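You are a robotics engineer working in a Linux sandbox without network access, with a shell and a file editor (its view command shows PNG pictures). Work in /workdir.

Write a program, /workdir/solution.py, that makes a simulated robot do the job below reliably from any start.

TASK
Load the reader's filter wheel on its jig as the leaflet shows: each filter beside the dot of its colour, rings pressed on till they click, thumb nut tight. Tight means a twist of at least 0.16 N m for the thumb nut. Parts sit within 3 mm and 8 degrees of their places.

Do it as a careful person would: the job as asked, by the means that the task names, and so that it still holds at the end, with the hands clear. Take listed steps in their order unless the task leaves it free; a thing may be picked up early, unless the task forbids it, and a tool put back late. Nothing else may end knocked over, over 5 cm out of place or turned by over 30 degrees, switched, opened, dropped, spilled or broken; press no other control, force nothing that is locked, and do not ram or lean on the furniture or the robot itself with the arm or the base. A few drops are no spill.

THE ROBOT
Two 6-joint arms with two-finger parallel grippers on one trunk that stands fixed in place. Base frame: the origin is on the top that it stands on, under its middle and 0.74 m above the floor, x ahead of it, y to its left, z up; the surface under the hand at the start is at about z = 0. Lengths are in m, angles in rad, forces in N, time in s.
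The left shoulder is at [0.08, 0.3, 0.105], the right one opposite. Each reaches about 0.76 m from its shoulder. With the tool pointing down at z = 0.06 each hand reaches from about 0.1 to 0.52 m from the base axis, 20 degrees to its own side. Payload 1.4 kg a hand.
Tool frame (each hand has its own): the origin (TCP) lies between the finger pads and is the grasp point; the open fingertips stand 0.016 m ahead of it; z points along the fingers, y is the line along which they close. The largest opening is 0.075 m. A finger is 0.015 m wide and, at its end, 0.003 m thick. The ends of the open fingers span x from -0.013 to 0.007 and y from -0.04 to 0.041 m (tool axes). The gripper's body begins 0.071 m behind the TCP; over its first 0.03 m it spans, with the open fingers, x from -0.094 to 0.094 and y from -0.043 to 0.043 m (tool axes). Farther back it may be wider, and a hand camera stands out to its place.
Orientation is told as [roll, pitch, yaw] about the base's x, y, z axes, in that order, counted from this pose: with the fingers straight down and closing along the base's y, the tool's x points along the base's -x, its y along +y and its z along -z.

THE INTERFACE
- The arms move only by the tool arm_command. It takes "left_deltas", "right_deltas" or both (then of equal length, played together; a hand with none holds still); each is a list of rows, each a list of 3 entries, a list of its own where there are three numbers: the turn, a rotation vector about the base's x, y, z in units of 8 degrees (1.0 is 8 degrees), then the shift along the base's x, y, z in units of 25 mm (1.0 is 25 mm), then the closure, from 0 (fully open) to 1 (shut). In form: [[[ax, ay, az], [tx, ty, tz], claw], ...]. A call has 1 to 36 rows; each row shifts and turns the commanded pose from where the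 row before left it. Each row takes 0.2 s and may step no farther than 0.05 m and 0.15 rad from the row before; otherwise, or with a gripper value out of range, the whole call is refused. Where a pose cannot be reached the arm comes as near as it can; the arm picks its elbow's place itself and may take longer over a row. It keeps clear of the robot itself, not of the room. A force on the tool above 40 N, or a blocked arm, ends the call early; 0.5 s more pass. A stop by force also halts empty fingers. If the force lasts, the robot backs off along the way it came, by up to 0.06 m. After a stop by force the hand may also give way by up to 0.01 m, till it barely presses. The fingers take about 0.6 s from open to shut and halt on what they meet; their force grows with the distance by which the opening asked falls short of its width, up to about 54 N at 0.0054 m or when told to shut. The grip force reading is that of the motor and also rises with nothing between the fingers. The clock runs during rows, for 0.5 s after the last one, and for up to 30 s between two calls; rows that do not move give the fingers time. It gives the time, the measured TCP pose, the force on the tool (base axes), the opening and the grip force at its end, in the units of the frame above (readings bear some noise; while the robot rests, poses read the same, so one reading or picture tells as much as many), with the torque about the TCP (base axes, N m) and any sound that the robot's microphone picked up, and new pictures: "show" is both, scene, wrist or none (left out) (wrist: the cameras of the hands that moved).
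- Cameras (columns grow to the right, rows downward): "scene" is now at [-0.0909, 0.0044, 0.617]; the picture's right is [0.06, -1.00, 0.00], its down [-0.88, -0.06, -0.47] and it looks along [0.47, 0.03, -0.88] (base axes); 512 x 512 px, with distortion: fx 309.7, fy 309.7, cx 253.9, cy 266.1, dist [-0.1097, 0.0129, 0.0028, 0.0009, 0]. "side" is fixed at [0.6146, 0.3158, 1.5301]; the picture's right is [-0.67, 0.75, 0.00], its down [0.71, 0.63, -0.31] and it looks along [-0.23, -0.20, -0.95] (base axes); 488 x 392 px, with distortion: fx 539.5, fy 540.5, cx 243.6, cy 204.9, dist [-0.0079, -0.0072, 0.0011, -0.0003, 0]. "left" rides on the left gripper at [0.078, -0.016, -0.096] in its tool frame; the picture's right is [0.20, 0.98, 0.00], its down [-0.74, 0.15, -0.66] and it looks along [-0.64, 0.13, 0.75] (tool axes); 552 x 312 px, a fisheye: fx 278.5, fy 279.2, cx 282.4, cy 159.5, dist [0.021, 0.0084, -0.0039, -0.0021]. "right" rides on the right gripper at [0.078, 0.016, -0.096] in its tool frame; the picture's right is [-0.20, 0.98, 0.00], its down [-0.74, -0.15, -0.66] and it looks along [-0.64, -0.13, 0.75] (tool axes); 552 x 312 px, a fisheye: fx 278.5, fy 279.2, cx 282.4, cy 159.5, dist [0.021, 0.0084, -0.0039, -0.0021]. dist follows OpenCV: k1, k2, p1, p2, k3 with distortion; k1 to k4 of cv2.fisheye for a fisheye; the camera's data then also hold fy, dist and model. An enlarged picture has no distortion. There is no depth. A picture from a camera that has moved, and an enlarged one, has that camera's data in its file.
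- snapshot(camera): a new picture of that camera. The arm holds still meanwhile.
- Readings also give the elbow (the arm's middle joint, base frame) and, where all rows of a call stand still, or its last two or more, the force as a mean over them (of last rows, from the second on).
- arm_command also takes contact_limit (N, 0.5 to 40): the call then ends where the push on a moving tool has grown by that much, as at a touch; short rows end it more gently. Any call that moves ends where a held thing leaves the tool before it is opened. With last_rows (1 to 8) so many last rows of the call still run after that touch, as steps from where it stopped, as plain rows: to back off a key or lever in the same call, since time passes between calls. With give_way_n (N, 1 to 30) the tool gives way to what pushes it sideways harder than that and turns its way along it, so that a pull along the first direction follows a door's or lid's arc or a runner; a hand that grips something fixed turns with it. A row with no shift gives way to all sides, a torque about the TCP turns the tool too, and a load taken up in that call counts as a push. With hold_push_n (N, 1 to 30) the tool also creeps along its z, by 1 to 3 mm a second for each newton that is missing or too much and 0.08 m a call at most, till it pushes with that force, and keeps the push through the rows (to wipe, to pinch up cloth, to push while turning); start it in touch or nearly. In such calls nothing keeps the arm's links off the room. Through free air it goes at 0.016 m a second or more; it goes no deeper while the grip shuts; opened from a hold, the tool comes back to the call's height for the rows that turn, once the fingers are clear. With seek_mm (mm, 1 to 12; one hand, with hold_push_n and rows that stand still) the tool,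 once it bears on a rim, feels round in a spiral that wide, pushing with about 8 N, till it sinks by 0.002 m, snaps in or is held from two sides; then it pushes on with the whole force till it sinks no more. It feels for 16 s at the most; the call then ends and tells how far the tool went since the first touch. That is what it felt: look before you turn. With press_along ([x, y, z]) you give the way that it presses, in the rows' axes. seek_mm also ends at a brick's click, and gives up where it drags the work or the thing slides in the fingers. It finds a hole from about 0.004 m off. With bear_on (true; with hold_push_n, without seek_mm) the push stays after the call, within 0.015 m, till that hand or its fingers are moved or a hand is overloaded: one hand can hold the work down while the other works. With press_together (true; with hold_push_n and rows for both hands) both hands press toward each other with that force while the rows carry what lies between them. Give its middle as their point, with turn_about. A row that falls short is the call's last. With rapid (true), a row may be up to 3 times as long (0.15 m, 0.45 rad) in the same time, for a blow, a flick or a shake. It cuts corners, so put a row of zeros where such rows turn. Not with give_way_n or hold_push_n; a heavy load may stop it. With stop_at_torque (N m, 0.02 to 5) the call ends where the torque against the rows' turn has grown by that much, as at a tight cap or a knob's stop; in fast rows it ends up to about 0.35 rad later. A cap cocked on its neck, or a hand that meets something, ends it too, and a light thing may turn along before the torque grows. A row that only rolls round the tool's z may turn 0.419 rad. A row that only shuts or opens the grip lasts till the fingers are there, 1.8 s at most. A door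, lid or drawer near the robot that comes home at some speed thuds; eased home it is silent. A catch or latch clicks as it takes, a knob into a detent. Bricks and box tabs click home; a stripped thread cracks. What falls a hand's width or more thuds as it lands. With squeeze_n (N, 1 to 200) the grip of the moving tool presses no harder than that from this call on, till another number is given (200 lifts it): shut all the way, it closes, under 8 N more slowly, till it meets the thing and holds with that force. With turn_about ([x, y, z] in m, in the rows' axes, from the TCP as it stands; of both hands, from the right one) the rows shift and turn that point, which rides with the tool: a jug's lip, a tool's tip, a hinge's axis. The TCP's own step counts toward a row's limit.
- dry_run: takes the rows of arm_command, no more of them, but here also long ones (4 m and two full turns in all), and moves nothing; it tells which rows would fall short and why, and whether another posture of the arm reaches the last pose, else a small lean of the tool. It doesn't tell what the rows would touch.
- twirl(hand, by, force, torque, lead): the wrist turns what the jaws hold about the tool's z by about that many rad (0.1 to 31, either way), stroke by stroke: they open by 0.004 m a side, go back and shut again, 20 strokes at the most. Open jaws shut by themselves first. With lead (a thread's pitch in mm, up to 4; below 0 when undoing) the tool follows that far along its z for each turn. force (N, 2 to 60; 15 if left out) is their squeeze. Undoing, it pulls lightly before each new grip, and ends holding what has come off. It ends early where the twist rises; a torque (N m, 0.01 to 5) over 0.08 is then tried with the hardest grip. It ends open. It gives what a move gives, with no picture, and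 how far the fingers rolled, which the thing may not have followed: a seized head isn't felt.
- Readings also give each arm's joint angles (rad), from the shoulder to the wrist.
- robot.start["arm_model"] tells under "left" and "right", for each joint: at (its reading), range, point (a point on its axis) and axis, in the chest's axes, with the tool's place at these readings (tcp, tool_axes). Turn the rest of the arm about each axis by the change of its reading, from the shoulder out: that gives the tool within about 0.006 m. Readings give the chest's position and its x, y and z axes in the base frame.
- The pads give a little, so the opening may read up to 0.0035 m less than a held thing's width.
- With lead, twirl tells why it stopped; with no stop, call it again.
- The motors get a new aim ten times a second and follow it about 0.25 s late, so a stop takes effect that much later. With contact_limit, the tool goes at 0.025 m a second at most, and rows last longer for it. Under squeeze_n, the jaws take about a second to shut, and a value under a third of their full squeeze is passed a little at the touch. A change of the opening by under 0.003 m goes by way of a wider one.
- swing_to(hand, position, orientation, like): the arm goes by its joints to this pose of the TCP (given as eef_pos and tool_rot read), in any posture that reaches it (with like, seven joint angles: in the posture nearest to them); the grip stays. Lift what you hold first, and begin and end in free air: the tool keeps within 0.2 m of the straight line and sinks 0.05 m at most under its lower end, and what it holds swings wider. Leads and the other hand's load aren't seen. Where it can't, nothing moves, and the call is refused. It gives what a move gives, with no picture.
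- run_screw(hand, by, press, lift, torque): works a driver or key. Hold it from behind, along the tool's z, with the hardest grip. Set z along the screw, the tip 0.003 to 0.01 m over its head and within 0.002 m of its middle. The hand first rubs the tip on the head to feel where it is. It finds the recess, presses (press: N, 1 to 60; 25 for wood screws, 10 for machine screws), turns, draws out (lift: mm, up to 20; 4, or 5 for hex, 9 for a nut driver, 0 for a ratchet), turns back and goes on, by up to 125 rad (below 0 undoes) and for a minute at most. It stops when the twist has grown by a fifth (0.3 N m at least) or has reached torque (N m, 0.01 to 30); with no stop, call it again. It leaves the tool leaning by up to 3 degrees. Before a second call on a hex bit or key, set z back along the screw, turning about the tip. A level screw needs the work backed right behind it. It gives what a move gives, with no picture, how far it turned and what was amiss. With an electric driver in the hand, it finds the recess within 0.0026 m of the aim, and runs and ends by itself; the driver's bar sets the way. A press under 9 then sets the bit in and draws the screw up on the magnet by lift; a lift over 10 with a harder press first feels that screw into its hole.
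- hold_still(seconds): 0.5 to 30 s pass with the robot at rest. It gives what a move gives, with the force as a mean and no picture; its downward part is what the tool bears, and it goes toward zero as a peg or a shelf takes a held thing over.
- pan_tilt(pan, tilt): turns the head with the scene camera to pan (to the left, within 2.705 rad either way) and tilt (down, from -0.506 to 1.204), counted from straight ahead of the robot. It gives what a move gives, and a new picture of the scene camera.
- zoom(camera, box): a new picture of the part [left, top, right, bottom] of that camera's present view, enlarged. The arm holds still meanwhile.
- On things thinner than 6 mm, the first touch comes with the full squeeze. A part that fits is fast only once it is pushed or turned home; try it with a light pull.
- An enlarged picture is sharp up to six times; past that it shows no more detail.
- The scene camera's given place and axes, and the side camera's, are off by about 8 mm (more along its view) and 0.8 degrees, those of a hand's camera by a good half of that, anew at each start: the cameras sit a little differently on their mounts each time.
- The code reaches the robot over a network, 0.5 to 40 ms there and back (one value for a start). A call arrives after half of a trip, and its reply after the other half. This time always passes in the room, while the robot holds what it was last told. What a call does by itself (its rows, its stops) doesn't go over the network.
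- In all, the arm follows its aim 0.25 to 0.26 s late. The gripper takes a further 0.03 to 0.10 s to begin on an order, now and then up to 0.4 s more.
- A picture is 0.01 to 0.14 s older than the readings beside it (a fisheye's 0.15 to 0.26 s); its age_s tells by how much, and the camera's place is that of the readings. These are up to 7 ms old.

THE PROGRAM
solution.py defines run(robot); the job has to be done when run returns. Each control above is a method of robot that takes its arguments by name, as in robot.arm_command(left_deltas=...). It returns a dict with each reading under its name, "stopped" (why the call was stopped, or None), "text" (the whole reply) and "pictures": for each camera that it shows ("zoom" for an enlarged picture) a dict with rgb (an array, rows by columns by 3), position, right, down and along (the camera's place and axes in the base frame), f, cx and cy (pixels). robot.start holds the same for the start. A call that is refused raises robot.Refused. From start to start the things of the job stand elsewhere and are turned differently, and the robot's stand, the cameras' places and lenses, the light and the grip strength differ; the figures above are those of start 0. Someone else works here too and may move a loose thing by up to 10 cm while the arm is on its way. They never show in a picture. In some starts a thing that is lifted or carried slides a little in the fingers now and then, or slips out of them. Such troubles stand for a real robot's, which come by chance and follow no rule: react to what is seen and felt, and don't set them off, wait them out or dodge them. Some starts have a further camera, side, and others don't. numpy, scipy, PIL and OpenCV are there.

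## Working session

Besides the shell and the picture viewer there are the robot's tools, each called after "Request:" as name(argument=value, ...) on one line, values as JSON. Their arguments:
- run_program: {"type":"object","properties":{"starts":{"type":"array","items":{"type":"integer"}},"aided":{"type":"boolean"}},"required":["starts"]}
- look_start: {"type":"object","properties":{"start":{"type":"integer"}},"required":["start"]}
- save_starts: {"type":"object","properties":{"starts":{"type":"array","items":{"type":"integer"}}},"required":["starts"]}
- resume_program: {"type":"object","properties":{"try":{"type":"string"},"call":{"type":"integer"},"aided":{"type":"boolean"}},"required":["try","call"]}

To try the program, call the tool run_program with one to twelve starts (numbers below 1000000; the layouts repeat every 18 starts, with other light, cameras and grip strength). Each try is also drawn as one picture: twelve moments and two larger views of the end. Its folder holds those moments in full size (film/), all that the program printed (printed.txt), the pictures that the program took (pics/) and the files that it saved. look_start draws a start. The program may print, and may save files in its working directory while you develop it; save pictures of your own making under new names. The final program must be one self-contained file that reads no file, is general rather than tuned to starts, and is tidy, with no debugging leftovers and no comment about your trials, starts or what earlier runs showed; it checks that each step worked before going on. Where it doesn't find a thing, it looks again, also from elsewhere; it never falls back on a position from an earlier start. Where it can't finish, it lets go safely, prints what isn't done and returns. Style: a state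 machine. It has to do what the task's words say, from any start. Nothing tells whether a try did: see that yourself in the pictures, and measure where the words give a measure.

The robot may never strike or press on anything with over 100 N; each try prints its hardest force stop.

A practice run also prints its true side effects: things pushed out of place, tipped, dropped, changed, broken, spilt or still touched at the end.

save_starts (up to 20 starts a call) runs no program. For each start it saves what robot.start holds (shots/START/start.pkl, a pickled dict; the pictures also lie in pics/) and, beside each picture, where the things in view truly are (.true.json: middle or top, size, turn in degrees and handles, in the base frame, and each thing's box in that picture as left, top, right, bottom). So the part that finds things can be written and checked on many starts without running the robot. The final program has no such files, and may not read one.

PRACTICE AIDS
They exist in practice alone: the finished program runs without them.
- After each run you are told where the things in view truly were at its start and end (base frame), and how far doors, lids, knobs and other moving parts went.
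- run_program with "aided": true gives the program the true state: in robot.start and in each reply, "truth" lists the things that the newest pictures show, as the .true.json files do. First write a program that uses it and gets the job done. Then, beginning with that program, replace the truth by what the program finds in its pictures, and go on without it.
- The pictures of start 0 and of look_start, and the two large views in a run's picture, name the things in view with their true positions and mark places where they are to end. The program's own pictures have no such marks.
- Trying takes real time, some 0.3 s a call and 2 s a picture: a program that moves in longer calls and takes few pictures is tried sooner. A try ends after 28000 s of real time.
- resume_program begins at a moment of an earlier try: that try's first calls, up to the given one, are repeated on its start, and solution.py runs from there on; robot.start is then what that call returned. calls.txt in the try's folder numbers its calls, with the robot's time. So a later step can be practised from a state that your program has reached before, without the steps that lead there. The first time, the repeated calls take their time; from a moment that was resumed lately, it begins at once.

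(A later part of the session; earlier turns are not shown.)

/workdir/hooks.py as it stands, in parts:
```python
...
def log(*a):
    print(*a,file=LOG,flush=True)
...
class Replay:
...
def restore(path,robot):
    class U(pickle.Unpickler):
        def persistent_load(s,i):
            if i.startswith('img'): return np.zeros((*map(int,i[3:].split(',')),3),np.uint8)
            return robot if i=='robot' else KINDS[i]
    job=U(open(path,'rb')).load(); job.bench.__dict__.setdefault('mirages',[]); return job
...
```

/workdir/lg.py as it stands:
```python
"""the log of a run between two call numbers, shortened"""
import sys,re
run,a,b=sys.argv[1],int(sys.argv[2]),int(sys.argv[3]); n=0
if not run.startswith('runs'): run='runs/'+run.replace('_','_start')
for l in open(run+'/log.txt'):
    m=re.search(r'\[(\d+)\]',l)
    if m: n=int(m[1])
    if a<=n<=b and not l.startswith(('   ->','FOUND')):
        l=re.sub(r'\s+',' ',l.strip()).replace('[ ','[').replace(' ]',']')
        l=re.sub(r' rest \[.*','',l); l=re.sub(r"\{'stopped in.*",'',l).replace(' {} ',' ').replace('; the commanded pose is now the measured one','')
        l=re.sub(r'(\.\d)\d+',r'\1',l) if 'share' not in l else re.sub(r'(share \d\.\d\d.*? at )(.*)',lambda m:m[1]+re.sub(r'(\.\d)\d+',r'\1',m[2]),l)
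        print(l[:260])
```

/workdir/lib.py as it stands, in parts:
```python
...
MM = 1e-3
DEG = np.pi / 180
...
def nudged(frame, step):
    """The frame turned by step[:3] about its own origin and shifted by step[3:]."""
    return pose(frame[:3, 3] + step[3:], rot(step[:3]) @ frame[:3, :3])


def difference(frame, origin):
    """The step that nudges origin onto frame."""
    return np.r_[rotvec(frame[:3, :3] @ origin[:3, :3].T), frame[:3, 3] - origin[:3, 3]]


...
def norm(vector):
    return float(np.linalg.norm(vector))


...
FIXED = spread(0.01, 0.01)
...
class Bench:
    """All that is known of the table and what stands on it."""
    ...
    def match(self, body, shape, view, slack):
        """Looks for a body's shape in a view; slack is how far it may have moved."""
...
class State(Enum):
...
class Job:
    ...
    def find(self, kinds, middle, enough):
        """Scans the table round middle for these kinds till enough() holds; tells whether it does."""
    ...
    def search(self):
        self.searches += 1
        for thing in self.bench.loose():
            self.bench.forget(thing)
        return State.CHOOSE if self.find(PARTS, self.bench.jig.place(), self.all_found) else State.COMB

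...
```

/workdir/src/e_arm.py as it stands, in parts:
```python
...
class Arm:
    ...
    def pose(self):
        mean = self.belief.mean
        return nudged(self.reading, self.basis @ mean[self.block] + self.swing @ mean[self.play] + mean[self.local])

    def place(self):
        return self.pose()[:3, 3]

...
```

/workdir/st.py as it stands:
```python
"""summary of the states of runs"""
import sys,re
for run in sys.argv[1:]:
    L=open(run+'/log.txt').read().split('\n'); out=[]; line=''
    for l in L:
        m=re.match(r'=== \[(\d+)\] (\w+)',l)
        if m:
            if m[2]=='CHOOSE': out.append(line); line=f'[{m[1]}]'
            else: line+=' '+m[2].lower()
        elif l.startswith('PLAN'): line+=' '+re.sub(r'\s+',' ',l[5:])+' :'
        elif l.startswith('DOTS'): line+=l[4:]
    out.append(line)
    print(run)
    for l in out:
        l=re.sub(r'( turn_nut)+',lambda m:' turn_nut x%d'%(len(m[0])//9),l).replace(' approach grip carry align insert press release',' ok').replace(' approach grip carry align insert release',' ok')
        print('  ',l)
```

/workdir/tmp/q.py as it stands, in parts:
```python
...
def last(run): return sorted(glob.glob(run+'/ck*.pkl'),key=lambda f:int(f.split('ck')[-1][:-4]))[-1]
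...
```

```bash
cd /workdir && python3 st.py runs/048_start48 | cut -c1-200
```

```text
runs/048_start48
    survey
   [26] wheel <- wheel [327.01 218.14 0.07] left cost 1.36 tilt 16 pick -110 put -20 cpu 1.8 : ok
   [62] read_dots ['red', 'purple', 'blue', 'green', 'yellow', 'orange']
   [65] red filter at pocket 1 <- red filter [205.05 52.71 -0.01] left cost 0.69 tilt 8 pick -60 put -50 cpu 7.6 : ok
   [83] orange filter at pocket 6 <- orange filter [ 268.77 -214.96 -0.01] right cost 0.76 tilt 12 pick 20 put 50 cpu 6.5 : ok
   [105] purple filter at pocket 2 <- purple filter [ 428.87 -260.67 -0.02] right cost 0.77 tilt 12 pick 10 put 40 cpu 4.3 : ok
   [123] blue filter at pocket 3 <- blue filter [267.94 -20.54 -0. ] left cost 0.85 tilt 16 pick -60 put -40 cpu 4.8 : ok
   [143] green filter at pocket 4 <- green filter [ 339.26 -354.55 -0.01] right cost 0.98 tilt 20 pick -20 put 40 cpu 2.7 : ok
   [163] yellow filter at pocket 5 <- yellow filter [ 178.45 -315.68 -0.01] right cost 2.10 tilt 16 pick -40 put 50 cpu 1.7 : ok
   [181] ring at pocket 1 <- ring [ 406.92 -186.15 0.16] right cost 0.76 tilt 8 pick 20 put 50 cpu 9.0 : ok
   [200] ring at pocket 6 <- ring [ 336.84 -117.69 -0.01] right cost 0.85 tilt 12 pick 30 put 50 cpu 5.8 : ok
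   [220] ring at pocket 3 <- ring [ 471.77 -201.16 -0.01] right cost 0.95 tilt 16 pick 10 put 20 cpu 5.5 : ok
   [240] ring at pocket 5 <- ring [ 371.93 -275.21 0.08] right cost 0.96 tilt 20 pick 0 put 50 cpu 4.9 : ok
   [261] ring at pocket 2 <- ring [455.06 -97.34 -0.01] right cost 1.07 tilt 12 pick 50 put 10 cpu 2.5 : ok
   [283] ring at pocket 4 <- ring [ 557.26 -275.53 -0.01] right cost 1.94 tilt 28 pick 50 put 70 cpu 1.3 : approach grip carry align insert press align insert press align insert press set_down review 
   [353] green filter at pocket 4 <- green filter [430. 48.45 26.55] left lean 38 cost 0.60 tilt 36 pick -40 put None cpu 7.9 : approach grip recover search comb
   [400] green filter at pocket 4 <- green filter [429.43 48.11 27.03] left lean 38 cost 0.94 tilt 20 pick -40 put None cpu 10.0 : approach grip set_down
   [415] green filter at pocket 4 <- green filter [339.07 178.78 0. ] left cost 0.82 tilt 12 pick -20 put -40 cpu 1.2 : ok
   [432] ring at pocket 4 <- ring [ 319.79 -137.6 -0. ] left cost 0.94 tilt 16 pick -60 put -40 cpu 1.8 : ok
   [452] true_up
   [462] cover <- cover [597.65 336.98 0.04] left cost 0.94 tilt 20 pick 0 put -40 cpu 1.0 : ok
   [481] nut <- nut [468.04 202.95 -0. ] left cost 1.29 tilt 20 pick -10 put 20 cpu 1.5 : approach grip carry align start_nut turn_nut x13 finish
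```

```bash
cd /workdir && cat > sl3.py <<'EOF'
import re,glob
for d in sorted(glob.glob('runs/04[5-8]*_start*'))+sorted(glob.glob('runs/03[78]*_start*')):
    n=0; plan=''
    for l in open(d+'/log.txt'):
        m=re.search(r'\[(\d+)\]',l)
        if m: n=int(m[1])
        if l.startswith('PLAN'): plan=re.sub(r'\s+',' ',l); plan=plan[5:30]+' '+plan[plan.find('tilt'):][:26]
        if l.startswith('==='): state=l.split()[2]
        m=re.search(r'OFF True .* lean ([\d.]+)',l)
        if m and float(m[1])>3.5: print(d[5:],n,state,plan,re.sub(r'\s+',' ',l))
EOF
python3 sl3.py | cut -c1-200; cat pic.py | head -20
```

```text
045_start22 316 ALIGN ring at pocket 4 <- ring  tilt 36 pick 60 put 70 cpu  OFF True [-5.21 -0.28 5.54] lean 3.8 held [ 8.25 0.03 21.58] 
048_start41 198 INSERT green filter at pocket 4  tilt -20 pick 40 put -80 c  OFF True [-0.49 0.94 0.98] lean 3.8 held [-5.14 -0.42 26.78] 
048_start46 163 ALIGN green filter at pocket 4  tilt -26 pick 50 put 130 c  OFF True [-1.11 2.93 10.08] lean 8.2 held [-10.86 -0.49 25.16] 
048_start46 261 ALIGN blue filter at pocket 3 < tilt -26 pick -60 put -70   OFF True [ 0.1 -2.84 10.32] lean 8.4 held [-12.13 -0.4 25.49] 
048_start48 304 ALIGN ring at pocket 4 <- ring  tilt 28 pick 50 put 70 cpu  OFF True [-5.68 -2.95 5.22] lean 3.9 held [ 6.4 -0.08 20.1 ] 
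037_start11 248 ALIGN ring at pocket 6 <- ring  tilt 0 pick 10 put 50 cpu   OFF True [-0.66 -1.29 31.75] lean 4.2 held [ 0.54 -0.13 19.4 ] 
037_start11 362 ALIGN nut <- nut [387.06 587.66 tilt 8 pick 40 put 60 cpu   OFF True [-1. -0.5 21.19] lean 5.7 held [ 3.68 0.11 28.75] 
037_start12 187 ALIGN yellow filter at pocket 5 tilt -26 pick 60 put 160 c  OFF True [-2.05 0.89 11. ] lean 9.3 held [-10.69 -0.53 25.04] 
037_start9 172 ALIGN green filter at pocket 4  tilt 36 pick -100 put 40 c  OFF True [-2.28 -1.79 11.08] lean 8.1 held [12.05 0.25 24.78] 
"""montage of the pictures of some calls of a run"""
from hooks import *
import sys
run='runs/'+sys.argv[1].replace('_','_start'); c=calls(run); size=int(sys.argv[2]); ims=[]
import re
first=int(re.search(r'\[(\d+)\]',open(run+'/log.txt').read())[1]); off=0
if 'RESUMED' in open(run+'/log.txt').read(200): off=int(re.search(r'RESUMED (\d+)',open(run+'/log.txt').read(200))[1])
if os.environ.get('OFF'): off=int(os.environ['OFF'])
for n in map(int,sys.argv[3:]):
    p=list(decode(c[n-off][2])['pictures'].values())[0]; im=p['rgb'][:,:,::-1]; s=size/max(im.shape[:2]); im=cv2.resize(im,None,fx=s,fy=s,interpolation=cv2.INTER_AREA)
    o=np.zeros((size,size,3),np.uint8); o[:im.shape[0],:im.shape[1]]=im[:size,:size]; cv2.putText(o,str(n),(4,20),0,.7,(0,255,255),2); ims.append(o)
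cols=max(1,min(len(ims),1560//size)); ims+=[ims[0]*0]*(-len(ims)%cols)
cv2.imwrite('tmp/a.png',np.vstack([np.hstack(ims[i:i+cols]) for i in range(0,len(ims),cols)]))
```

```bash
cd /workdir && python3 pic.py 048_46 400 161 163 165 167 171 259 261 269 273; python3 lg.py 048_48 150 163 | cut -c1-200
```

```text
[150] match filter share 0.77 n 120 at [339.7 -354.8 0.0] d [-0.1 -0.7 1.0] [0.4 0.1 0.1]
=== [150] GRIP green filter at pocket 4
[151] t=337.1 right rows 6 at [333.9 -353.4 27.3] yaw -20 lean 20.1 open 38.3 lag 1.3 0.2 F [-0.7 0.2 1.1] M [-0.0, 0.0, 0.0]
[152] t=338.2 right rows 2 at [333.8 -352.9 26.9] yaw -20 lean 20.1 open 23.3 lag 0.8 0.2 F [-0.1 -0.4 1.7] M [-0.0, -0.0, 0.0]
[153] t=340.0 right rows 6 at [333.8 -352.6 54.2] yaw -20 lean 20.1 open 23.3 lag 0.8 0.1 F [0.3 -0.2 -2.] M [0.0, -0.0, 0.0]
[154] match filter share 0.84 n 95 at [339.6 -354.6 27.3] d [-0.2 -0.9 -0.0] [0.3 -0.0 0.1]
=== [154] CARRY green filter at pocket 4
[155] t=347.9 right rows 35 at [428.9 39.4 74.7] yaw 40 lean 19.7 open 23.3 lag 1.4 0.1 F [0.7 1.2 1.4] M [-0.0, 0.0, 0.0]
=== [155] ALIGN green filter at pocket 4
[156] match filter share 0.93 n 102 at [434.4 42.6 47.4] d [0.2 -0.3 0.0] [0.2 0.0 -0.3]
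[156] match wheel share 0.74 n 177 at [389.1 18.3 14.9] d [-0.0 0.0 0.0] [-0.1 0.2 -0.0]
OFF True [-0.3 -1.3 29.8] lean 0.0 held [3.4 0.0 27.4]
[157] t=351.1 right rows 10 at [430.2 39.8 57.5] yaw 40 lean 19.6 open 23.3 lag 1.0 0.2 F [-1.6 -3.1 -0.7] M [-0.0, 0.0, 0.0]
[158] match filter share 0.96 n 99 at [434.9 43.6 30.3] d [0.1 -0.4 0.1] [0.1 -0.0 -0.1]
[158] match wheel share 0.82 n 179 at [388.7 18.1 14.9] d [-0.2 0.0 -0.0] [-0.4 -0.0 -0.1]
OFF True [0.6 0.0 12.6] lean 0.0 held [3.4 0.0 27.4]
OFFSET [0.6 0.0 12.6]
=== [158] INSERT green filter at pocket 4
[159] t=353.5 right rows 7 at [430.3 39.6 45.1] yaw 40 lean 19.8 open 23.3 lag 1.3 0.1 F [2.6 2.4 2.8] M [-0.0, 0.0, -0.0]
[160] match filter share 0.97 n 59 at [435.5 43.9 17.5] d [0.3 -0.6 0.0] [0.7 0.3 -0.5]
[160] match wheel share 0.82 n 173 at [389.7 17.8 15.0] d [-0.0 0.0 0.0] [0.4 -0.2 -0.0]
OFF True [-0.1 0.1 0.0] lean 0.1 held [3.4 0.0 27.4]
OFFSET [-0.1 0.1 0.0]
=== [160] RELEASE green filter at pocket 4
[161] t=355.6 right rows 2 at [429.3 40.5 45.2] yaw 40 lean 19.8 open 31.3 lag 1.3 0.1 F [0.1 0. 0.4] M [0.0, -0.0, 0.0]
[162] t=357.6 right rows 7 at [428.3 41.4 74.6] yaw 40 lean 19.9 open 31.3 lag 0.7 0.1 F [-1.7 -2.3 -1.3] M [0.0, 0.0, 0.0]
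[163] match wheel share 0.74 n 143 at [388.2 19.2 14.9] d [0. 0.0 0.0] [-1.0 1.0 -0.1]
[163] match filter share 0.95 n 114 at [433.7 43.2 18.6] d [0.1 -0.2 0.] [-0.8 -0.3 0.5]
OFFSET [-0.2 0. -0.0]
=== [163] CHOOSE
PLAN yellow filter at pocket 5 <- yellow filter [178.4 -315.6 -0.0] right cost 2.1 tilt 16 pick -40 put 50 cpu 1.7
=== [163] APPROACH yellow filter at pocket 5
```

View /workdir/tmp/a.png

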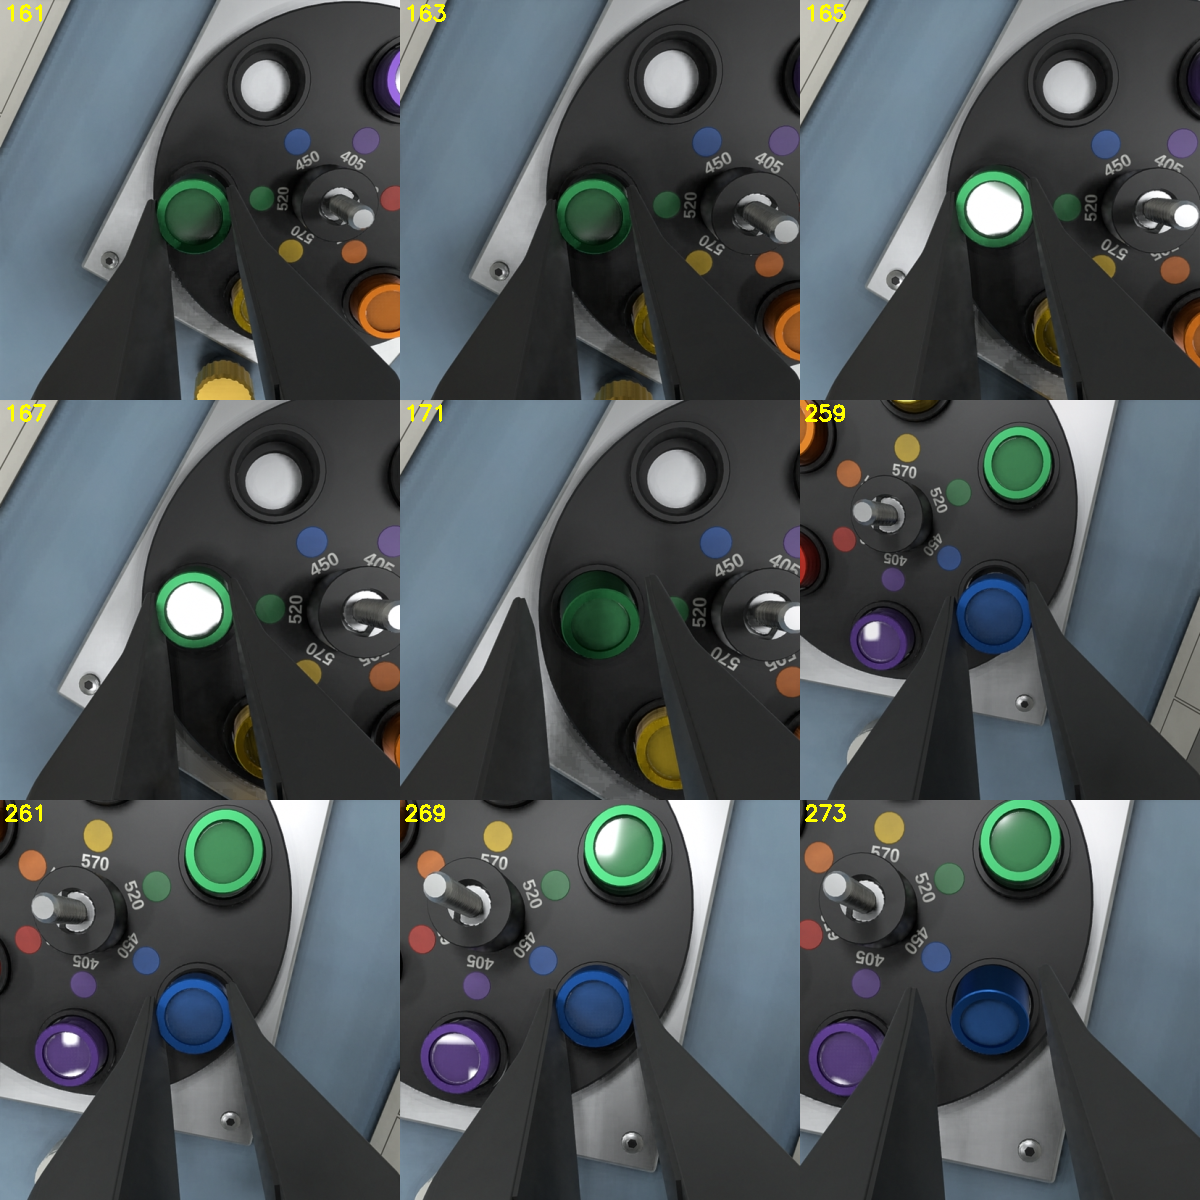

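```bash
cd /workdir && python3 lg.py 048_48 289 312 | cut -c1-200; python3 pic.py 048_48 400 293 295 297 299 301 304 2>&1 | tail -1
```

```text
[289] t=615.9 right rows 2 at [552.3 -278.4 22.1] yaw 50 lean 28.2 open 36.6 lag 0.5 0.3 F [3. -0.4 0.1] M [0.0, 0.0, 0.0]
[290] t=617.6 right rows 6 at [552. -277.1 50.0] yaw 51 lean 28.1 open 36.6 lag 0.3 0.2 F [-1.3 0.2 -1.] M [0.0, -0.0, -0.0]
[291] match ring share 0.63 n 93 at [555.6 -272.6 28.9] d [-0.5 0.3 0.0] [0.2 0.3 1.0]
[291] match ring share 0.62 n 92 at [555.6 -272.6 28.9] d [-0.5 0.3 0.0] [0.2 0.3 1.0]
=== [291] CARRY ring at pocket 4
[292] t=624.1 right rows 27 at [431.7 39.2 74.4] yaw 70 lean 28.5 open 36.6 lag 0.1 0.2 F [-2.2 -1.4 -0.4] M [-0.0, 0.0, -0.0]
=== [292] ALIGN ring at pocket 4
[293] match ring share 0.70 n 103 at [434.3 44.0 53.3] d [-0.4 -0.1 0.1] [-0.0 -0.2 0.0]
[293] match wheel share 0.83 n 108 at [389.3 18.5 14.3] d [-0.2 -0.0 -0.3] [-0. 0.2 -0.7]
OFF True [-0.4 0.3 31.0] lean 0.3 held [4.6 0.0 21.4]
[294] t=627.1 right rows 10 at [433.0 38.1 61.4] yaw 70 lean 28.5 open 36.6 lag 1.5 0.3 F [-2.7 -1.9 -0.5] M [-0.0, -0.0, -0.0]
[295] match ring share 0.73 n 106 at [434.8 43.5 40.4] d [-0.4 -0.0 0.1] [-0.1 -0.3 0.1]
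[295] match wheel share 0.87 n 105 at [388.6 18.9 14.9] d [0.0 -0.0 -0.0] [-0.7 0.5 -0.0]
OFF True [0.9 -0.3 17.4] lean 0.4 held [4.6 0.0 21.4]
[296] t=630.2 right rows 9 at [432.6 38.6 60.2] yaw 70 lean 28.7 open 36.6 lag 0.9 0.3 F [-2.4 -1.5 -0.9] M [0.0, 0.0, 0.0]
[297] match ring share 0.73 n 105 at [434.4 44.3 39.2] d [-0.4 -0.0 0.1] [-0.0 -0.3 0.0]
[297] match wheel share 0.82 n 99 at [389.1 18.6 15.0] d [0.0 0.0 0.1] [-0.2 0.2 0.0]
OFF True [-0.0 0.6 16.1] lean 0.2 held [4.6 0.0 21.4]
OFFSET [-0.0 0.6 16.1]
=== [297] INSERT ring at pocket 4
[298] t=632.8 right rows 6 at [433.3 38.0 50.8] yaw 70 lean 28.4 open 36.6 lag 0.5 0.2 F [1.1 0.6 0.2] M [-0.0, 0.0, -0.0]
[299] t=634.4 right rows 5 at [433.3 39.4 46.4] yaw 70 lean 28.8 open 36.7 lag 3.5 0.3 F [3.1 1.6 7.2] M [-0.1, 0.0, -0.0]
[300] match ring share 0.74 n 101 at [435.2 44.7 25.3] d [-2.5 0.2 0.5] [-0.0 -0.6 0.0]
[300] match wheel share 0.72 n 64 at [389.2 17.9 14.2] d [0.2 -0.1 0.1] [-0.1 -0.4 -0.7]
OFF True [0.8 1.9 2.9] lean 0.3 held [4.6 0.0 21.4]
OFFSET [0.8 1.9 2.9]
=== [300] PRESS ring at pocket 4
[301] t=637.3 right rows 8 {'press_along': [0, 0, -1], 'hold_push_n': 8} at [432.8 41.4 45.9] yaw 70 lean 29.1 open 36.5 lag 0.0 0.0 F [-0.5 -0.8 6.] M [-0.1, 0.0, -0.0]
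[302] t=654.9 right rows 8 {'press_along': [0, 0, -1], 'hold_push_n': 18, 'seek_mm': 6} at [426.9 39.1 42.8] yaw 70 lean 33.8 open 36.5 lag 0.0 0.0 F [0.4 -3.1 13.8] M [0.0, 0.1, 0.0] {'the right tool
[303] t=656.8 right rows 7 at [423.6 38.2 48.5] yaw 70 lean 32.7 open 36.5 lag 11.2 1.2 F [2.7 -0.3 0.7] M [0.0, -0.0, -0.0]
=== [303] ALIGN ring at pocket 4
[304] match ring share 0.65 n 85 at [426.3 42.9 28.2] d [-5.2 0.2 0.8] [-0.6 -2.1 0.2]
[304] match wheel share 0.76 n 65 at [387.0 19.9 14.9] d [0.2 -0.0 0.8] [-2.3 1.5 0.]
OFF True [-5.6 -2.9 5.2] lean 3.9 held [6.4 -0.0 20.1]
[305] t=660.3 right rows 11 at [426.6 33.4 56.2] yaw 70 lean 32.3 open 36.5 lag 9.0 2.1 F [1.5 -0.3 0.9] M [-0.0, 0.0, -0.0]
[306] match ring share 0.65 n 91 at [426.6 40.0 35.8] d [-1. -0.0 0.3] [0.2 0.0 0.0]
[306] match wheel share 0.75 n 88 at [388.8 18.9 14.7] d [0.0 0.0 0.1] [-0.5 0.5 -0.2]
OFF True [-7.5 -4.9 13.1] lean 2.1 held [6.4 -0.0 20.1]
[307] t=663.5 right rows 10 at [426.3 36.4 56.8] yaw 70 lean 31.9 open 36.5 lag 7.5 2.0 F [-1. -2.1 0.] M [0.0, 0.0, 0.0]
[308] match ring share 0.65 n 90 at [427.4 41.5 36.5] d [-0.9 -0.0 0.3] [0.2 -0.1 0.1]
[308] match ring share 0.65 n 90 at [427.4 41.5 36.5] d [-0.9 -0.1 0.3] [0.2 -0.1 0.1]
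[308] match wheel share 0.79 n 95 at [389.7 18.6 15.5] d [-0.0 -0.0 -0.0] [0.3 0.2 0.5]
OFF True [-7.5 -2.8 13.] lean 2.0 held [6.4 -0.0 20.1]
[309] t=666.8 right rows 10 at [433.0 37.5 58.9] yaw 70 lean 33.3 open 36.5 lag 1.4 0.3 F [1.1 -0.1 0.4] M [-0.0, 0.0, 0.0]
[310] match ring share 0.66 n 93 at [434.7 43.1 38.7] d [-0.9 0.0 0.2] [0.2 0.1 0.0]
[310] match wheel share 0.78 n 94 at [389.2 18.3 14.8] d [0.0 0.0 0.1] [-0.1 -0.0 -0.1]
OFF True [0.2 -1.3 15.9] lean 0.4 held [6.4 -0.0 20.1]
[311] t=669.7 right rows 9 at [431.5 38.8 57.9] yaw 70 lean 33.2 open 36.5 lag 1.9 0.3 F [2. 0.3 0.1] M [-0.0, 0.0, -0.0]
[312] match ring share 0.68 n 95 at [432.6 43.0 38.1] d [-1.1 0.2 0.1] [-0.3 -1.2 0.5]
[312] match wheel share 0.81 n 96 at [389.4 18.6 15.2] d [-0.0 -0.0 0.] [0.0 0.2 0.2]
OFF True [-1.4 -0.2 14.4] lean 0.3 held [6.4 -0.0 20.1]
OFFSET [-1.4 -0.2 14.4]
=== [312] INSERT ring at pocket 4
IndexError: list index out of range
```

```bash
cd /workdir && python3 pic.py 048_48 500 293 297 300 304 308 310 && echo fine
```

```text
fine
```

View /workdir/tmp/a.png

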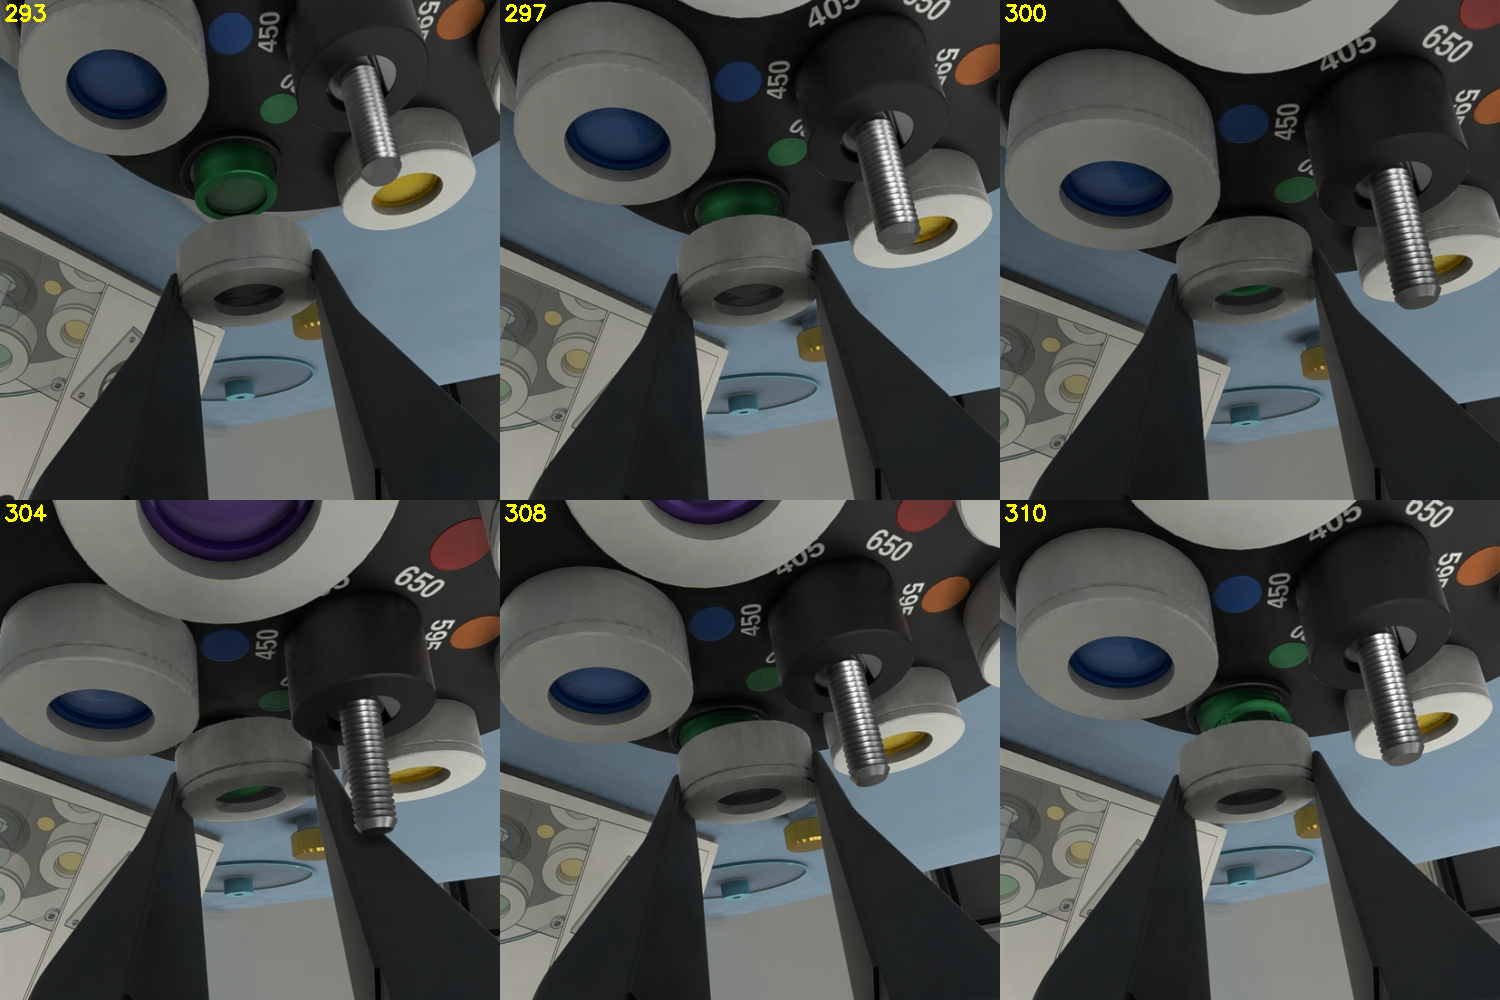

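```bash
cd /workdir && cat > pz.py <<'EOF'
import re,glob,collections,sys
cnt=collections.Counter()
for d in sorted(glob.glob('runs/03[6-9]*_start*')+glob.glob('runs/04[4-9]*_start*')+glob.glob('runs/05*_start*')):
    try: T=open(d+'/log.txt').read()
    except: continue
    tilt=None; last=''
    for blk in T.split('=== ')[1:]:
        h=blk.split('\n')[0]
        if 'CHOOSE' in h:
            m=re.search(r'(left|right) .*tilt (-?\d+) pick \S+ put (\S+)',blk); tilt=m and (m[1],int(m[2]),m[3])
        if 'INSERT' in h: last=re.findall(r'OFFSET (.*)',blk)[-1:]; ins=blk
        if 'ALIGN' in h: al=re.findall(r'OFFSET (.*)',blk)[-1:]
        if 'PRESS ring' in h:
            n=len(re.findall('hold_push_n',blk)); ok='RELEASE' in blk.split('->')[-1]
            cnt[(n,ok)]+=1; cnt[('tilt',tilt[1],n==2)]+=1
            if n==2:
                s=[l for l in blk.split('\n') if 'seek_mm' in l][0]
                print(d[5:],h[:32],tilt,ok,re.sub(r'\s+',' ',al[0]),re.sub(r'\s+',' ',last[0]),re.sub(r'\s+',' ',s[s.find('M ['):])[18:170])
for k in sorted(cnt,key=str): print(k,cnt[k],end='; ')
EOF
python3 pz.py
```

```text
045_start22 [312] PRESS ring at pocket 4 ('right', 36, '70') False [ 0.1 0.11 16.53] [0.21 0.7 3.46] 07] {'the right tool went since the first touch': [-0.0013, -0.0014, 0.0007]}
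045_start22 [327] PRESS ring at pocket 4 ('right', 36, '70') False [-1.38 0.36 15.41] [ 0. -0.23 3.24] 0.01] {'the right tool went since the first touch': [-0.0009, 0.0002, -0.0004]}
045_start22 [342] PRESS ring at pocket 4 ('right', 36, '70') False [-0.4 0.95 16.96] [-0.08 0.16 3.67] 03] {'the right tool went since the first touch': [-0.001, 0.0007, -0.0005]}
048_start48 [300] PRESS ring at pocket 4 ('right', 28, '70') False [-0.02 0.64 16.18] [0.81 1.95 2.95]  {'the right tool went since the first touch': [-0.0039, -0.0024, -0.0013]}
048_start48 [315] PRESS ring at pocket 4 ('right', 28, '70') False [-1.47 -0.25 14.45] [-0.72 -0.73 3.36] 0.01] {'the right tool went since the first touch': [-0.0013, 0.0009, -0.0003]}
048_start48 [330] PRESS ring at pocket 4 ('right', 28, '70') False [-0.54 0.24 17.88] [ 0.04 -1.49 4.92] 02] {'the right tool went since the first touch': [-0.001, 0.0004, -0.0002]}
('tilt', -4, False) 1; ('tilt', 0, False) 16; ('tilt', 12, False) 71; ('tilt', 16, False) 50; ('tilt', 20, False) 37; ('tilt', 24, False) 11; ('tilt', 28, False) 2; ('tilt', 28, True) 3; ('tilt', 32, False) 2; ('tilt', 36, False) 3; ('tilt', 36, True) 3; ('tilt', 4, False) 31; ('tilt', 8, False) 66; (0, True) 161; (1, True) 98; (2, False) 6; (3, False) 31; 
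```

```bash
cd /workdir && cat > pz2.py <<'EOF'
import re,glob,collections,sys
import numpy as np
cnt=collections.Counter(); bias=collections.defaultdict(list)
for d in sorted(glob.glob('runs/03[6-9]*_start*')+glob.glob('runs/04[4-9]*_start*')+glob.glob('runs/05*_start*')):
    try: T=open(d+'/log.txt').read()
    except: continue
    for blk in T.split('=== ')[1:]:
        h=blk.split('\n')[0]
        if 'CHOOSE' in h:
            m=re.search(r'(left|right) .*tilt (-?\d+) pick \S+ put (\S+)',blk); tilt=m and (m[1],int(m[2]),m[3])
        if 'INSERT' in h: last=re.findall(r'OFFSET \[(.*)\]',blk)[-1:]
        if 'PRESS ring' in h:
            n=len(re.findall('hold_push_n',blk)); cnt[d[5:8],n]+=1
            if n==0 and tilt[2]!='None':
                o=np.array(last[0].split(),float); a=np.radians(float(tilt[2]))
                bias[tilt[1]].append((o[0]*np.cos(a)+o[1]*np.sin(a),-o[0]*np.sin(a)+o[1]*np.cos(a),o[2]))
print(sorted(cnt.items()))
for t in sorted(bias): print(t,len(bias[t]),np.mean(bias[t],0).round(2),np.std(bias[t],0).round(2))
EOF
python3 pz2.py
```

```text
[(('037', 0), 33), (('037', 1), 18), (('037', 3), 30), (('038', 0), 6), (('038', 1), 6), (('039', 0), 1), (('044', 0), 3), (('044', 3), 1), (('045', 0), 18), (('045', 1), 18), (('045', 2), 3), (('046', 0), 8), (('046', 1), 4), (('047', 0), 46), (('047', 1), 26), (('048', 0), 46), (('048', 1), 26), (('048', 2), 3)]
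0 10 [ 0.38  0.08 -0.58] [0.41 0.1  0.52]
4 14 [ 0.33  0.1  -0.5 ] [0.24 0.11 0.32]
8 21 [ 0.33  0.04 -0.39] [0.27 0.12 0.33]
12 44 [ 0.21  0.07 -0.22] [0.28 0.15 0.33]
16 31 [ 0.1   0.02 -0.06] [0.23 0.13 0.25]
20 24 [-0.15  0.05  0.2 ] [0.21 0.12 0.21]
24 10 [ 0.28 -0.16  0.08] [0.9  0.22 0.47]
28 2 [0.05 0.09 0.11] [0.36 0.23 0.35]
32 2 [ 0.66 -0.18  0.08] [0.92 0.13 0.3 ]
36 3 [-0.55 -0.04  0.49] [0.45 0.19 0.12]
```

```bash
cd /workdir && sed -n 8,44p hooks.py && cat > ts.py <<'EOF'
import sys,hooks
from hooks import *
hooks.QUIET=True
run,ck,last=sys.argv[1].replace('_','_start'),int(sys.argv[2]),int(sys.argv[3])
r=Replay('runs/'+run); r.n=ck
job=restore(f'runs/{run}/ck{ck}.pkl',r)
_s=Bench.sight
def sight(s,thing,view,slack,only_news=False,strict=False):
    if only_news:
        for shift in ((0,0,0),(0,0,1.5),(1.5,0,0),(0,0,2.5),(2.5,0,0)):
            a=thing.anchor; thing.anchor=nudged(a,np.r_[0,0,0,np.array(shift)*MM])
            k=s.match(thing,thing.kind.shape,view,FIXED); m=s.match(thing,thing.kind.shape,view,slack)
            f=lambda m: 'none' if m is None else '%.2f turn %.1f shift %.1f alone %.1f'%(m.share,norm(difference(m.pose,thing.pose())[:3])/DEG,norm(m.pose[:3,3]-thing.place())*1e3,norm((difference(m.pose,thing.pose())+m.rest)[3:])*1e3)
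            print(r.n,shift,'kept',f(k),'| slid',f(m)); thing.anchor=a
        if r.n>=last: sys.exit()
    return _s(s,thing,view,slack,only_news,strict)
Bench.sight=sight
job.run(State.CHOOSE)
EOF
python3 ts.py 048_46 151 163; python3 ts.py 048_46 249 261
```

```text
    print(*a,file=LOG,flush=True)
class Rec:
    def __init__(s,robot):
        s.r=robot; s.start=robot.start; s.Refused=robot.Refused; s.n=0; s.f=open('calls.pkl','wb'); s.dump('start',{},robot.start)
    def dump(s,n,k,r):
        r=dict(r); r['pictures']={c:{**p,'rgb':cv2.imencode('.png',p['rgb'],[cv2.IMWRITE_PNG_COMPRESSION,1])[1]} for c,p in r.get('pictures',{}).items()}
        pickle.dump((n,k,r),s.f); s.f.flush()
    def __getattr__(s,n):
        if n.startswith('__'): raise AttributeError(n)
        f=getattr(s.r,n)
        def g(**k):
            r=f(**k); s.n+=1; s.dump(n,k,r); Rec.count=s.n
            return r
        return g
    def __reduce__(s): return (int,())
Rec.count=0
def calls(run):
    out=[]; f=open(run+'/calls.pkl','rb')
    while True:
        try: n,k,r=pickle.load(f)
        except EOFError: return out
        out.append((n,k,r))
def decode(r):
    r=dict(r); r['pictures']={c:{**p,'rgb':cv2.imdecode(p['rgb'],1)} for c,p in r['pictures'].items()}; return r
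class Done(Exception): pass
class Replay:
    class Refused(Exception): pass
    def __init__(s,run): s.c=calls(run); s.start=decode(s.c[0][2]); s.n=0
    def __getattr__(s,n):
        if n.startswith('__'): raise AttributeError(n)
        def g(**k):
            s.n+=1; Rec.count=s.n
            if s.n>=len(s.c) or s.c[s.n][0]!=n: raise Done(f'call {s.n} {n}')
            return decode(s.c[s.n][2])
        return g
    def __reduce__(s): return (int,())
OUT='ov'; DRAW=True; _last=[None,None,None]
=== [0] CHOOSE 
PLAN green filter at pocket 4 <- green filter [ 305.2  -591.53    0.02] right  cost 2.88 tilt -26 pick 50 put 130  cpu 2.6
   -> APPROACH
=== [0] APPROACH green filter at pocket 4
[152] t=332.5 right rows 19 {} at [ 328.46 -562.37   97.13] yaw 50 lean 25.6 open 38.3 lag 1.6 0.4 F [ 0.9 -0.3  1.3] M [0.01, -0.03, -0.04]  
[154] t=336.1 right rows 14 {} at [ 306.91 -587.84   55.35] yaw 50 lean 25.9 open 38.3 lag 0.7 0.2 F [-0.8 -0.1  1.1] M [0.03, 0.0, 0.02]  
   -> GRIP
=== [155] GRIP green filter at pocket 4
[156] t=338.1 right rows 6 {} at [ 307.02 -587.61   26.87] yaw 50 lean 25.9 open 38.3 lag 0.4 0.4 F [-1.5 -0.2  0.7] M [0.04, 0.01, 0.0]  
[157] t=339.2 right rows 2 {} at [ 307.69 -587.21   26.15] yaw 50 lean 26.2 open 23.5 lag 0.8 0.3 F [ 2.2 -1.   1.3] M [0.07, -0.02, 0.01]  
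[158] t=340.9 right rows 6 {} at [ 308.61 -586.61   51.79] yaw 50 lean 26.2 open 23.5 lag 2.3 0.1 F [-0.1 -0.3 -1.9] M [-0.03, -0.03, 0.02]  
   -> CARRY
=== [159] CARRY green filter at pocket 4
[160] t=348.8 right rows 35 {} at [ 380.82 -102.2    73.18] yaw 130 lean 26.2 open 23.5 lag 0.5 0.3 F [0.8 1.5 0.8] M [-0.01, 0.01, -0.01]  
   -> ALIGN
=== [160] ALIGN green filter at pocket 4
161 (0, 0, 0) kept 0.65 turn 0.6 shift 0.2 alone 0.2 | slid 0.80 turn 1.2 shift 0.7 alone 0.7
161 (0, 0, 1.5) kept 0.76 turn 1.6 shift 0.6 alone 0.6 | slid 0.78 turn 1.3 shift 0.7 alone 0.7
161 (1.5, 0, 0) kept 0.69 turn 2.2 shift 1.1 alone 1.3 | slid 0.80 turn 1.2 shift 1.6 alone 1.6
161 (0, 0, 2.5) kept 0.70 turn 2.3 shift 1.3 alone 1.6 | slid 0.79 turn 1.3 shift 1.6 alone 1.6
161 (2.5, 0, 0) kept 0.79 turn 1.0 shift 2.7 alone 2.7 | slid 0.80 turn 1.2 shift 2.6 alone 2.6
  OFF True [ 0.65 -0.17 29.17] lean 0.2 held [-7.29  0.01 24.82]
[162] t=351.9 right rows 10 {} at [ 381.36 -102.16   55.28] yaw 130 lean 26.3 open 23.5 lag 0.6 0.1 F [ 0.  -0.1  0.3] M [-0.01, 0.02, 0.0]  
163 (0, 0, 0) kept 0.76 turn 0.3 shift 0.5 alone 0.6 | slid 0.78 turn 9.1 shift 4.0 alone 3.9
163 (0, 0, 1.5) kept 0.74 turn 1.2 shift 0.5 alone 0.6 | slid 0.81 turn 9.1 shift 4.0 alone 3.9
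163 (1.5, 0, 0) kept 0.77 turn 0.3 shift 1.2 alone 1.2 | slid 0.78 turn 9.1 shift 5.4 alone 5.4
163 (0, 0, 2.5) kept 0.74 turn 0.4 shift 2.8 alone 2.8 | slid 0.79 turn 9.2 shift 4.3 alone 4.2
163 (2.5, 0, 0) kept 0.77 turn 0.3 shift 2.1 alone 2.1 | slid 0.78 turn 9.0 shift 6.4 alone 6.3
=== [0] CHOOSE 
PLAN blue filter at pocket 3 <- blue filter [ 140.82 -311.49   -0.  ] right  cost 4.03 tilt -26 pick -60 put -70  cpu 5.5
   -> APPROACH
=== [0] APPROACH blue filter at pocket 3
[250] t=562.4 right rows 31 {} at [ 157.83 -342.01   86.95] yaw -60 lean 7.9 open 38.5 lag 1.0 0.1 F [-0.9 -0.9  1.2] M [0.01, 0.0, 0.0]  
[252] t=566.3 right rows 15 {} at [ 143.25 -314.66   55.25] yaw -60 lean 25.9 open 38.5 lag 0.9 0.3 F [ 0.7 -0.7  0.5] M [0.01, 0.0, 0.04]  
   -> GRIP
=== [253] GRIP blue filter at pocket 3
[254] t=568.2 right rows 6 {} at [ 142.5  -314.27   27.85] yaw -60 lean 25.9 open 38.5 lag 1.6 0.2 F [-1.1  1.5 -0.4] M [0.03, 0.0, -0.02]  
[255] t=569.3 right rows 2 {} at [ 142.98 -314.6    27.83] yaw -60 lean 26.0 open 23.2 lag 0.7 0.2 F [-0.3  1.2 -0.1] M [0.03, 0.02, -0.02]  
[256] t=571.0 right rows 6 {} at [ 144.25 -315.37   54.86] yaw -60 lean 25.7 open 23.2 lag 1.8 0.3 F [ 0.4 -0.2 -0.8] M [0.01, -0.02, 0.04]  
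   -> CARRY
=== [257] CARRY blue filter at pocket 3
[258] t=578.1 right rows 31 {} at [ 384.9  -160.57   75.62] yaw -70 lean 26.0 open 23.2 lag 0.6 0.0 F [-0.5 -0.3  0.6] M [0.02, 0.05, 0.02]  
   -> ALIGN
=== [258] ALIGN blue filter at pocket 3
259 (0, 0, 0) kept 0.95 turn 0.7 shift 0.3 alone 0.3 | slid 0.90 turn 1.1 shift 0.2 alone 0.2
259 (0, 0, 1.5) kept 0.90 turn 1.3 shift 1.2 alone 1.3 | slid 0.91 turn 1.1 shift 1.4 alone 1.4
259 (1.5, 0, 0) kept 0.87 turn 2.0 shift 0.8 alone 0.9 | slid 0.90 turn 1.0 shift 1.3 alone 1.3
259 (0, 0, 2.5) kept 0.81 turn 1.9 shift 1.8 alone 2.1 | slid 0.89 turn 9.3 shift 4.2 alone 3.9
259 (2.5, 0, 0) kept 0.80 turn 3.9 shift 0.9 alone 1.0 | slid 0.90 turn 1.0 shift 2.3 alone 2.3
  OFF True [ 1.54  0.73 30.84] lean 0.1 held [-9.08 -0.01 25.64]
[260] t=581.1 right rows 10 {} at [ 384.31 -161.39   56.75] yaw -70 lean 26.1 open 23.2 lag 0.5 0.2 F [0.2 0.2 0.2] M [0.01, -0.02, 0.01]  
261 (0, 0, 0) kept 0.99 turn 0.6 shift 0.2 alone 0.2 | slid 0.95 turn 9.2 shift 3.3 alone 3.2
261 (0, 0, 1.5) kept 0.92 turn 1.1 shift 1.1 alone 1.2 | slid 0.96 turn 9.0 shift 3.6 alone 3.4
261 (1.5, 0, 0) kept 0.91 turn 1.3 shift 1.2 alone 1.3 | slid 0.93 turn 0.9 shift 1.3 alone 1.3
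261 (0, 0, 2.5) kept 0.86 turn 1.3 shift 1.7 alone 2.0 | slid 0.94 turn 9.0 shift 4.0 alone 3.8
261 (2.5, 0, 0) kept 0.91 turn 4.2 shift 0.9 alone 0.9 | slid 0.94 turn 0.9 shift 2.3 alone 2.3
```

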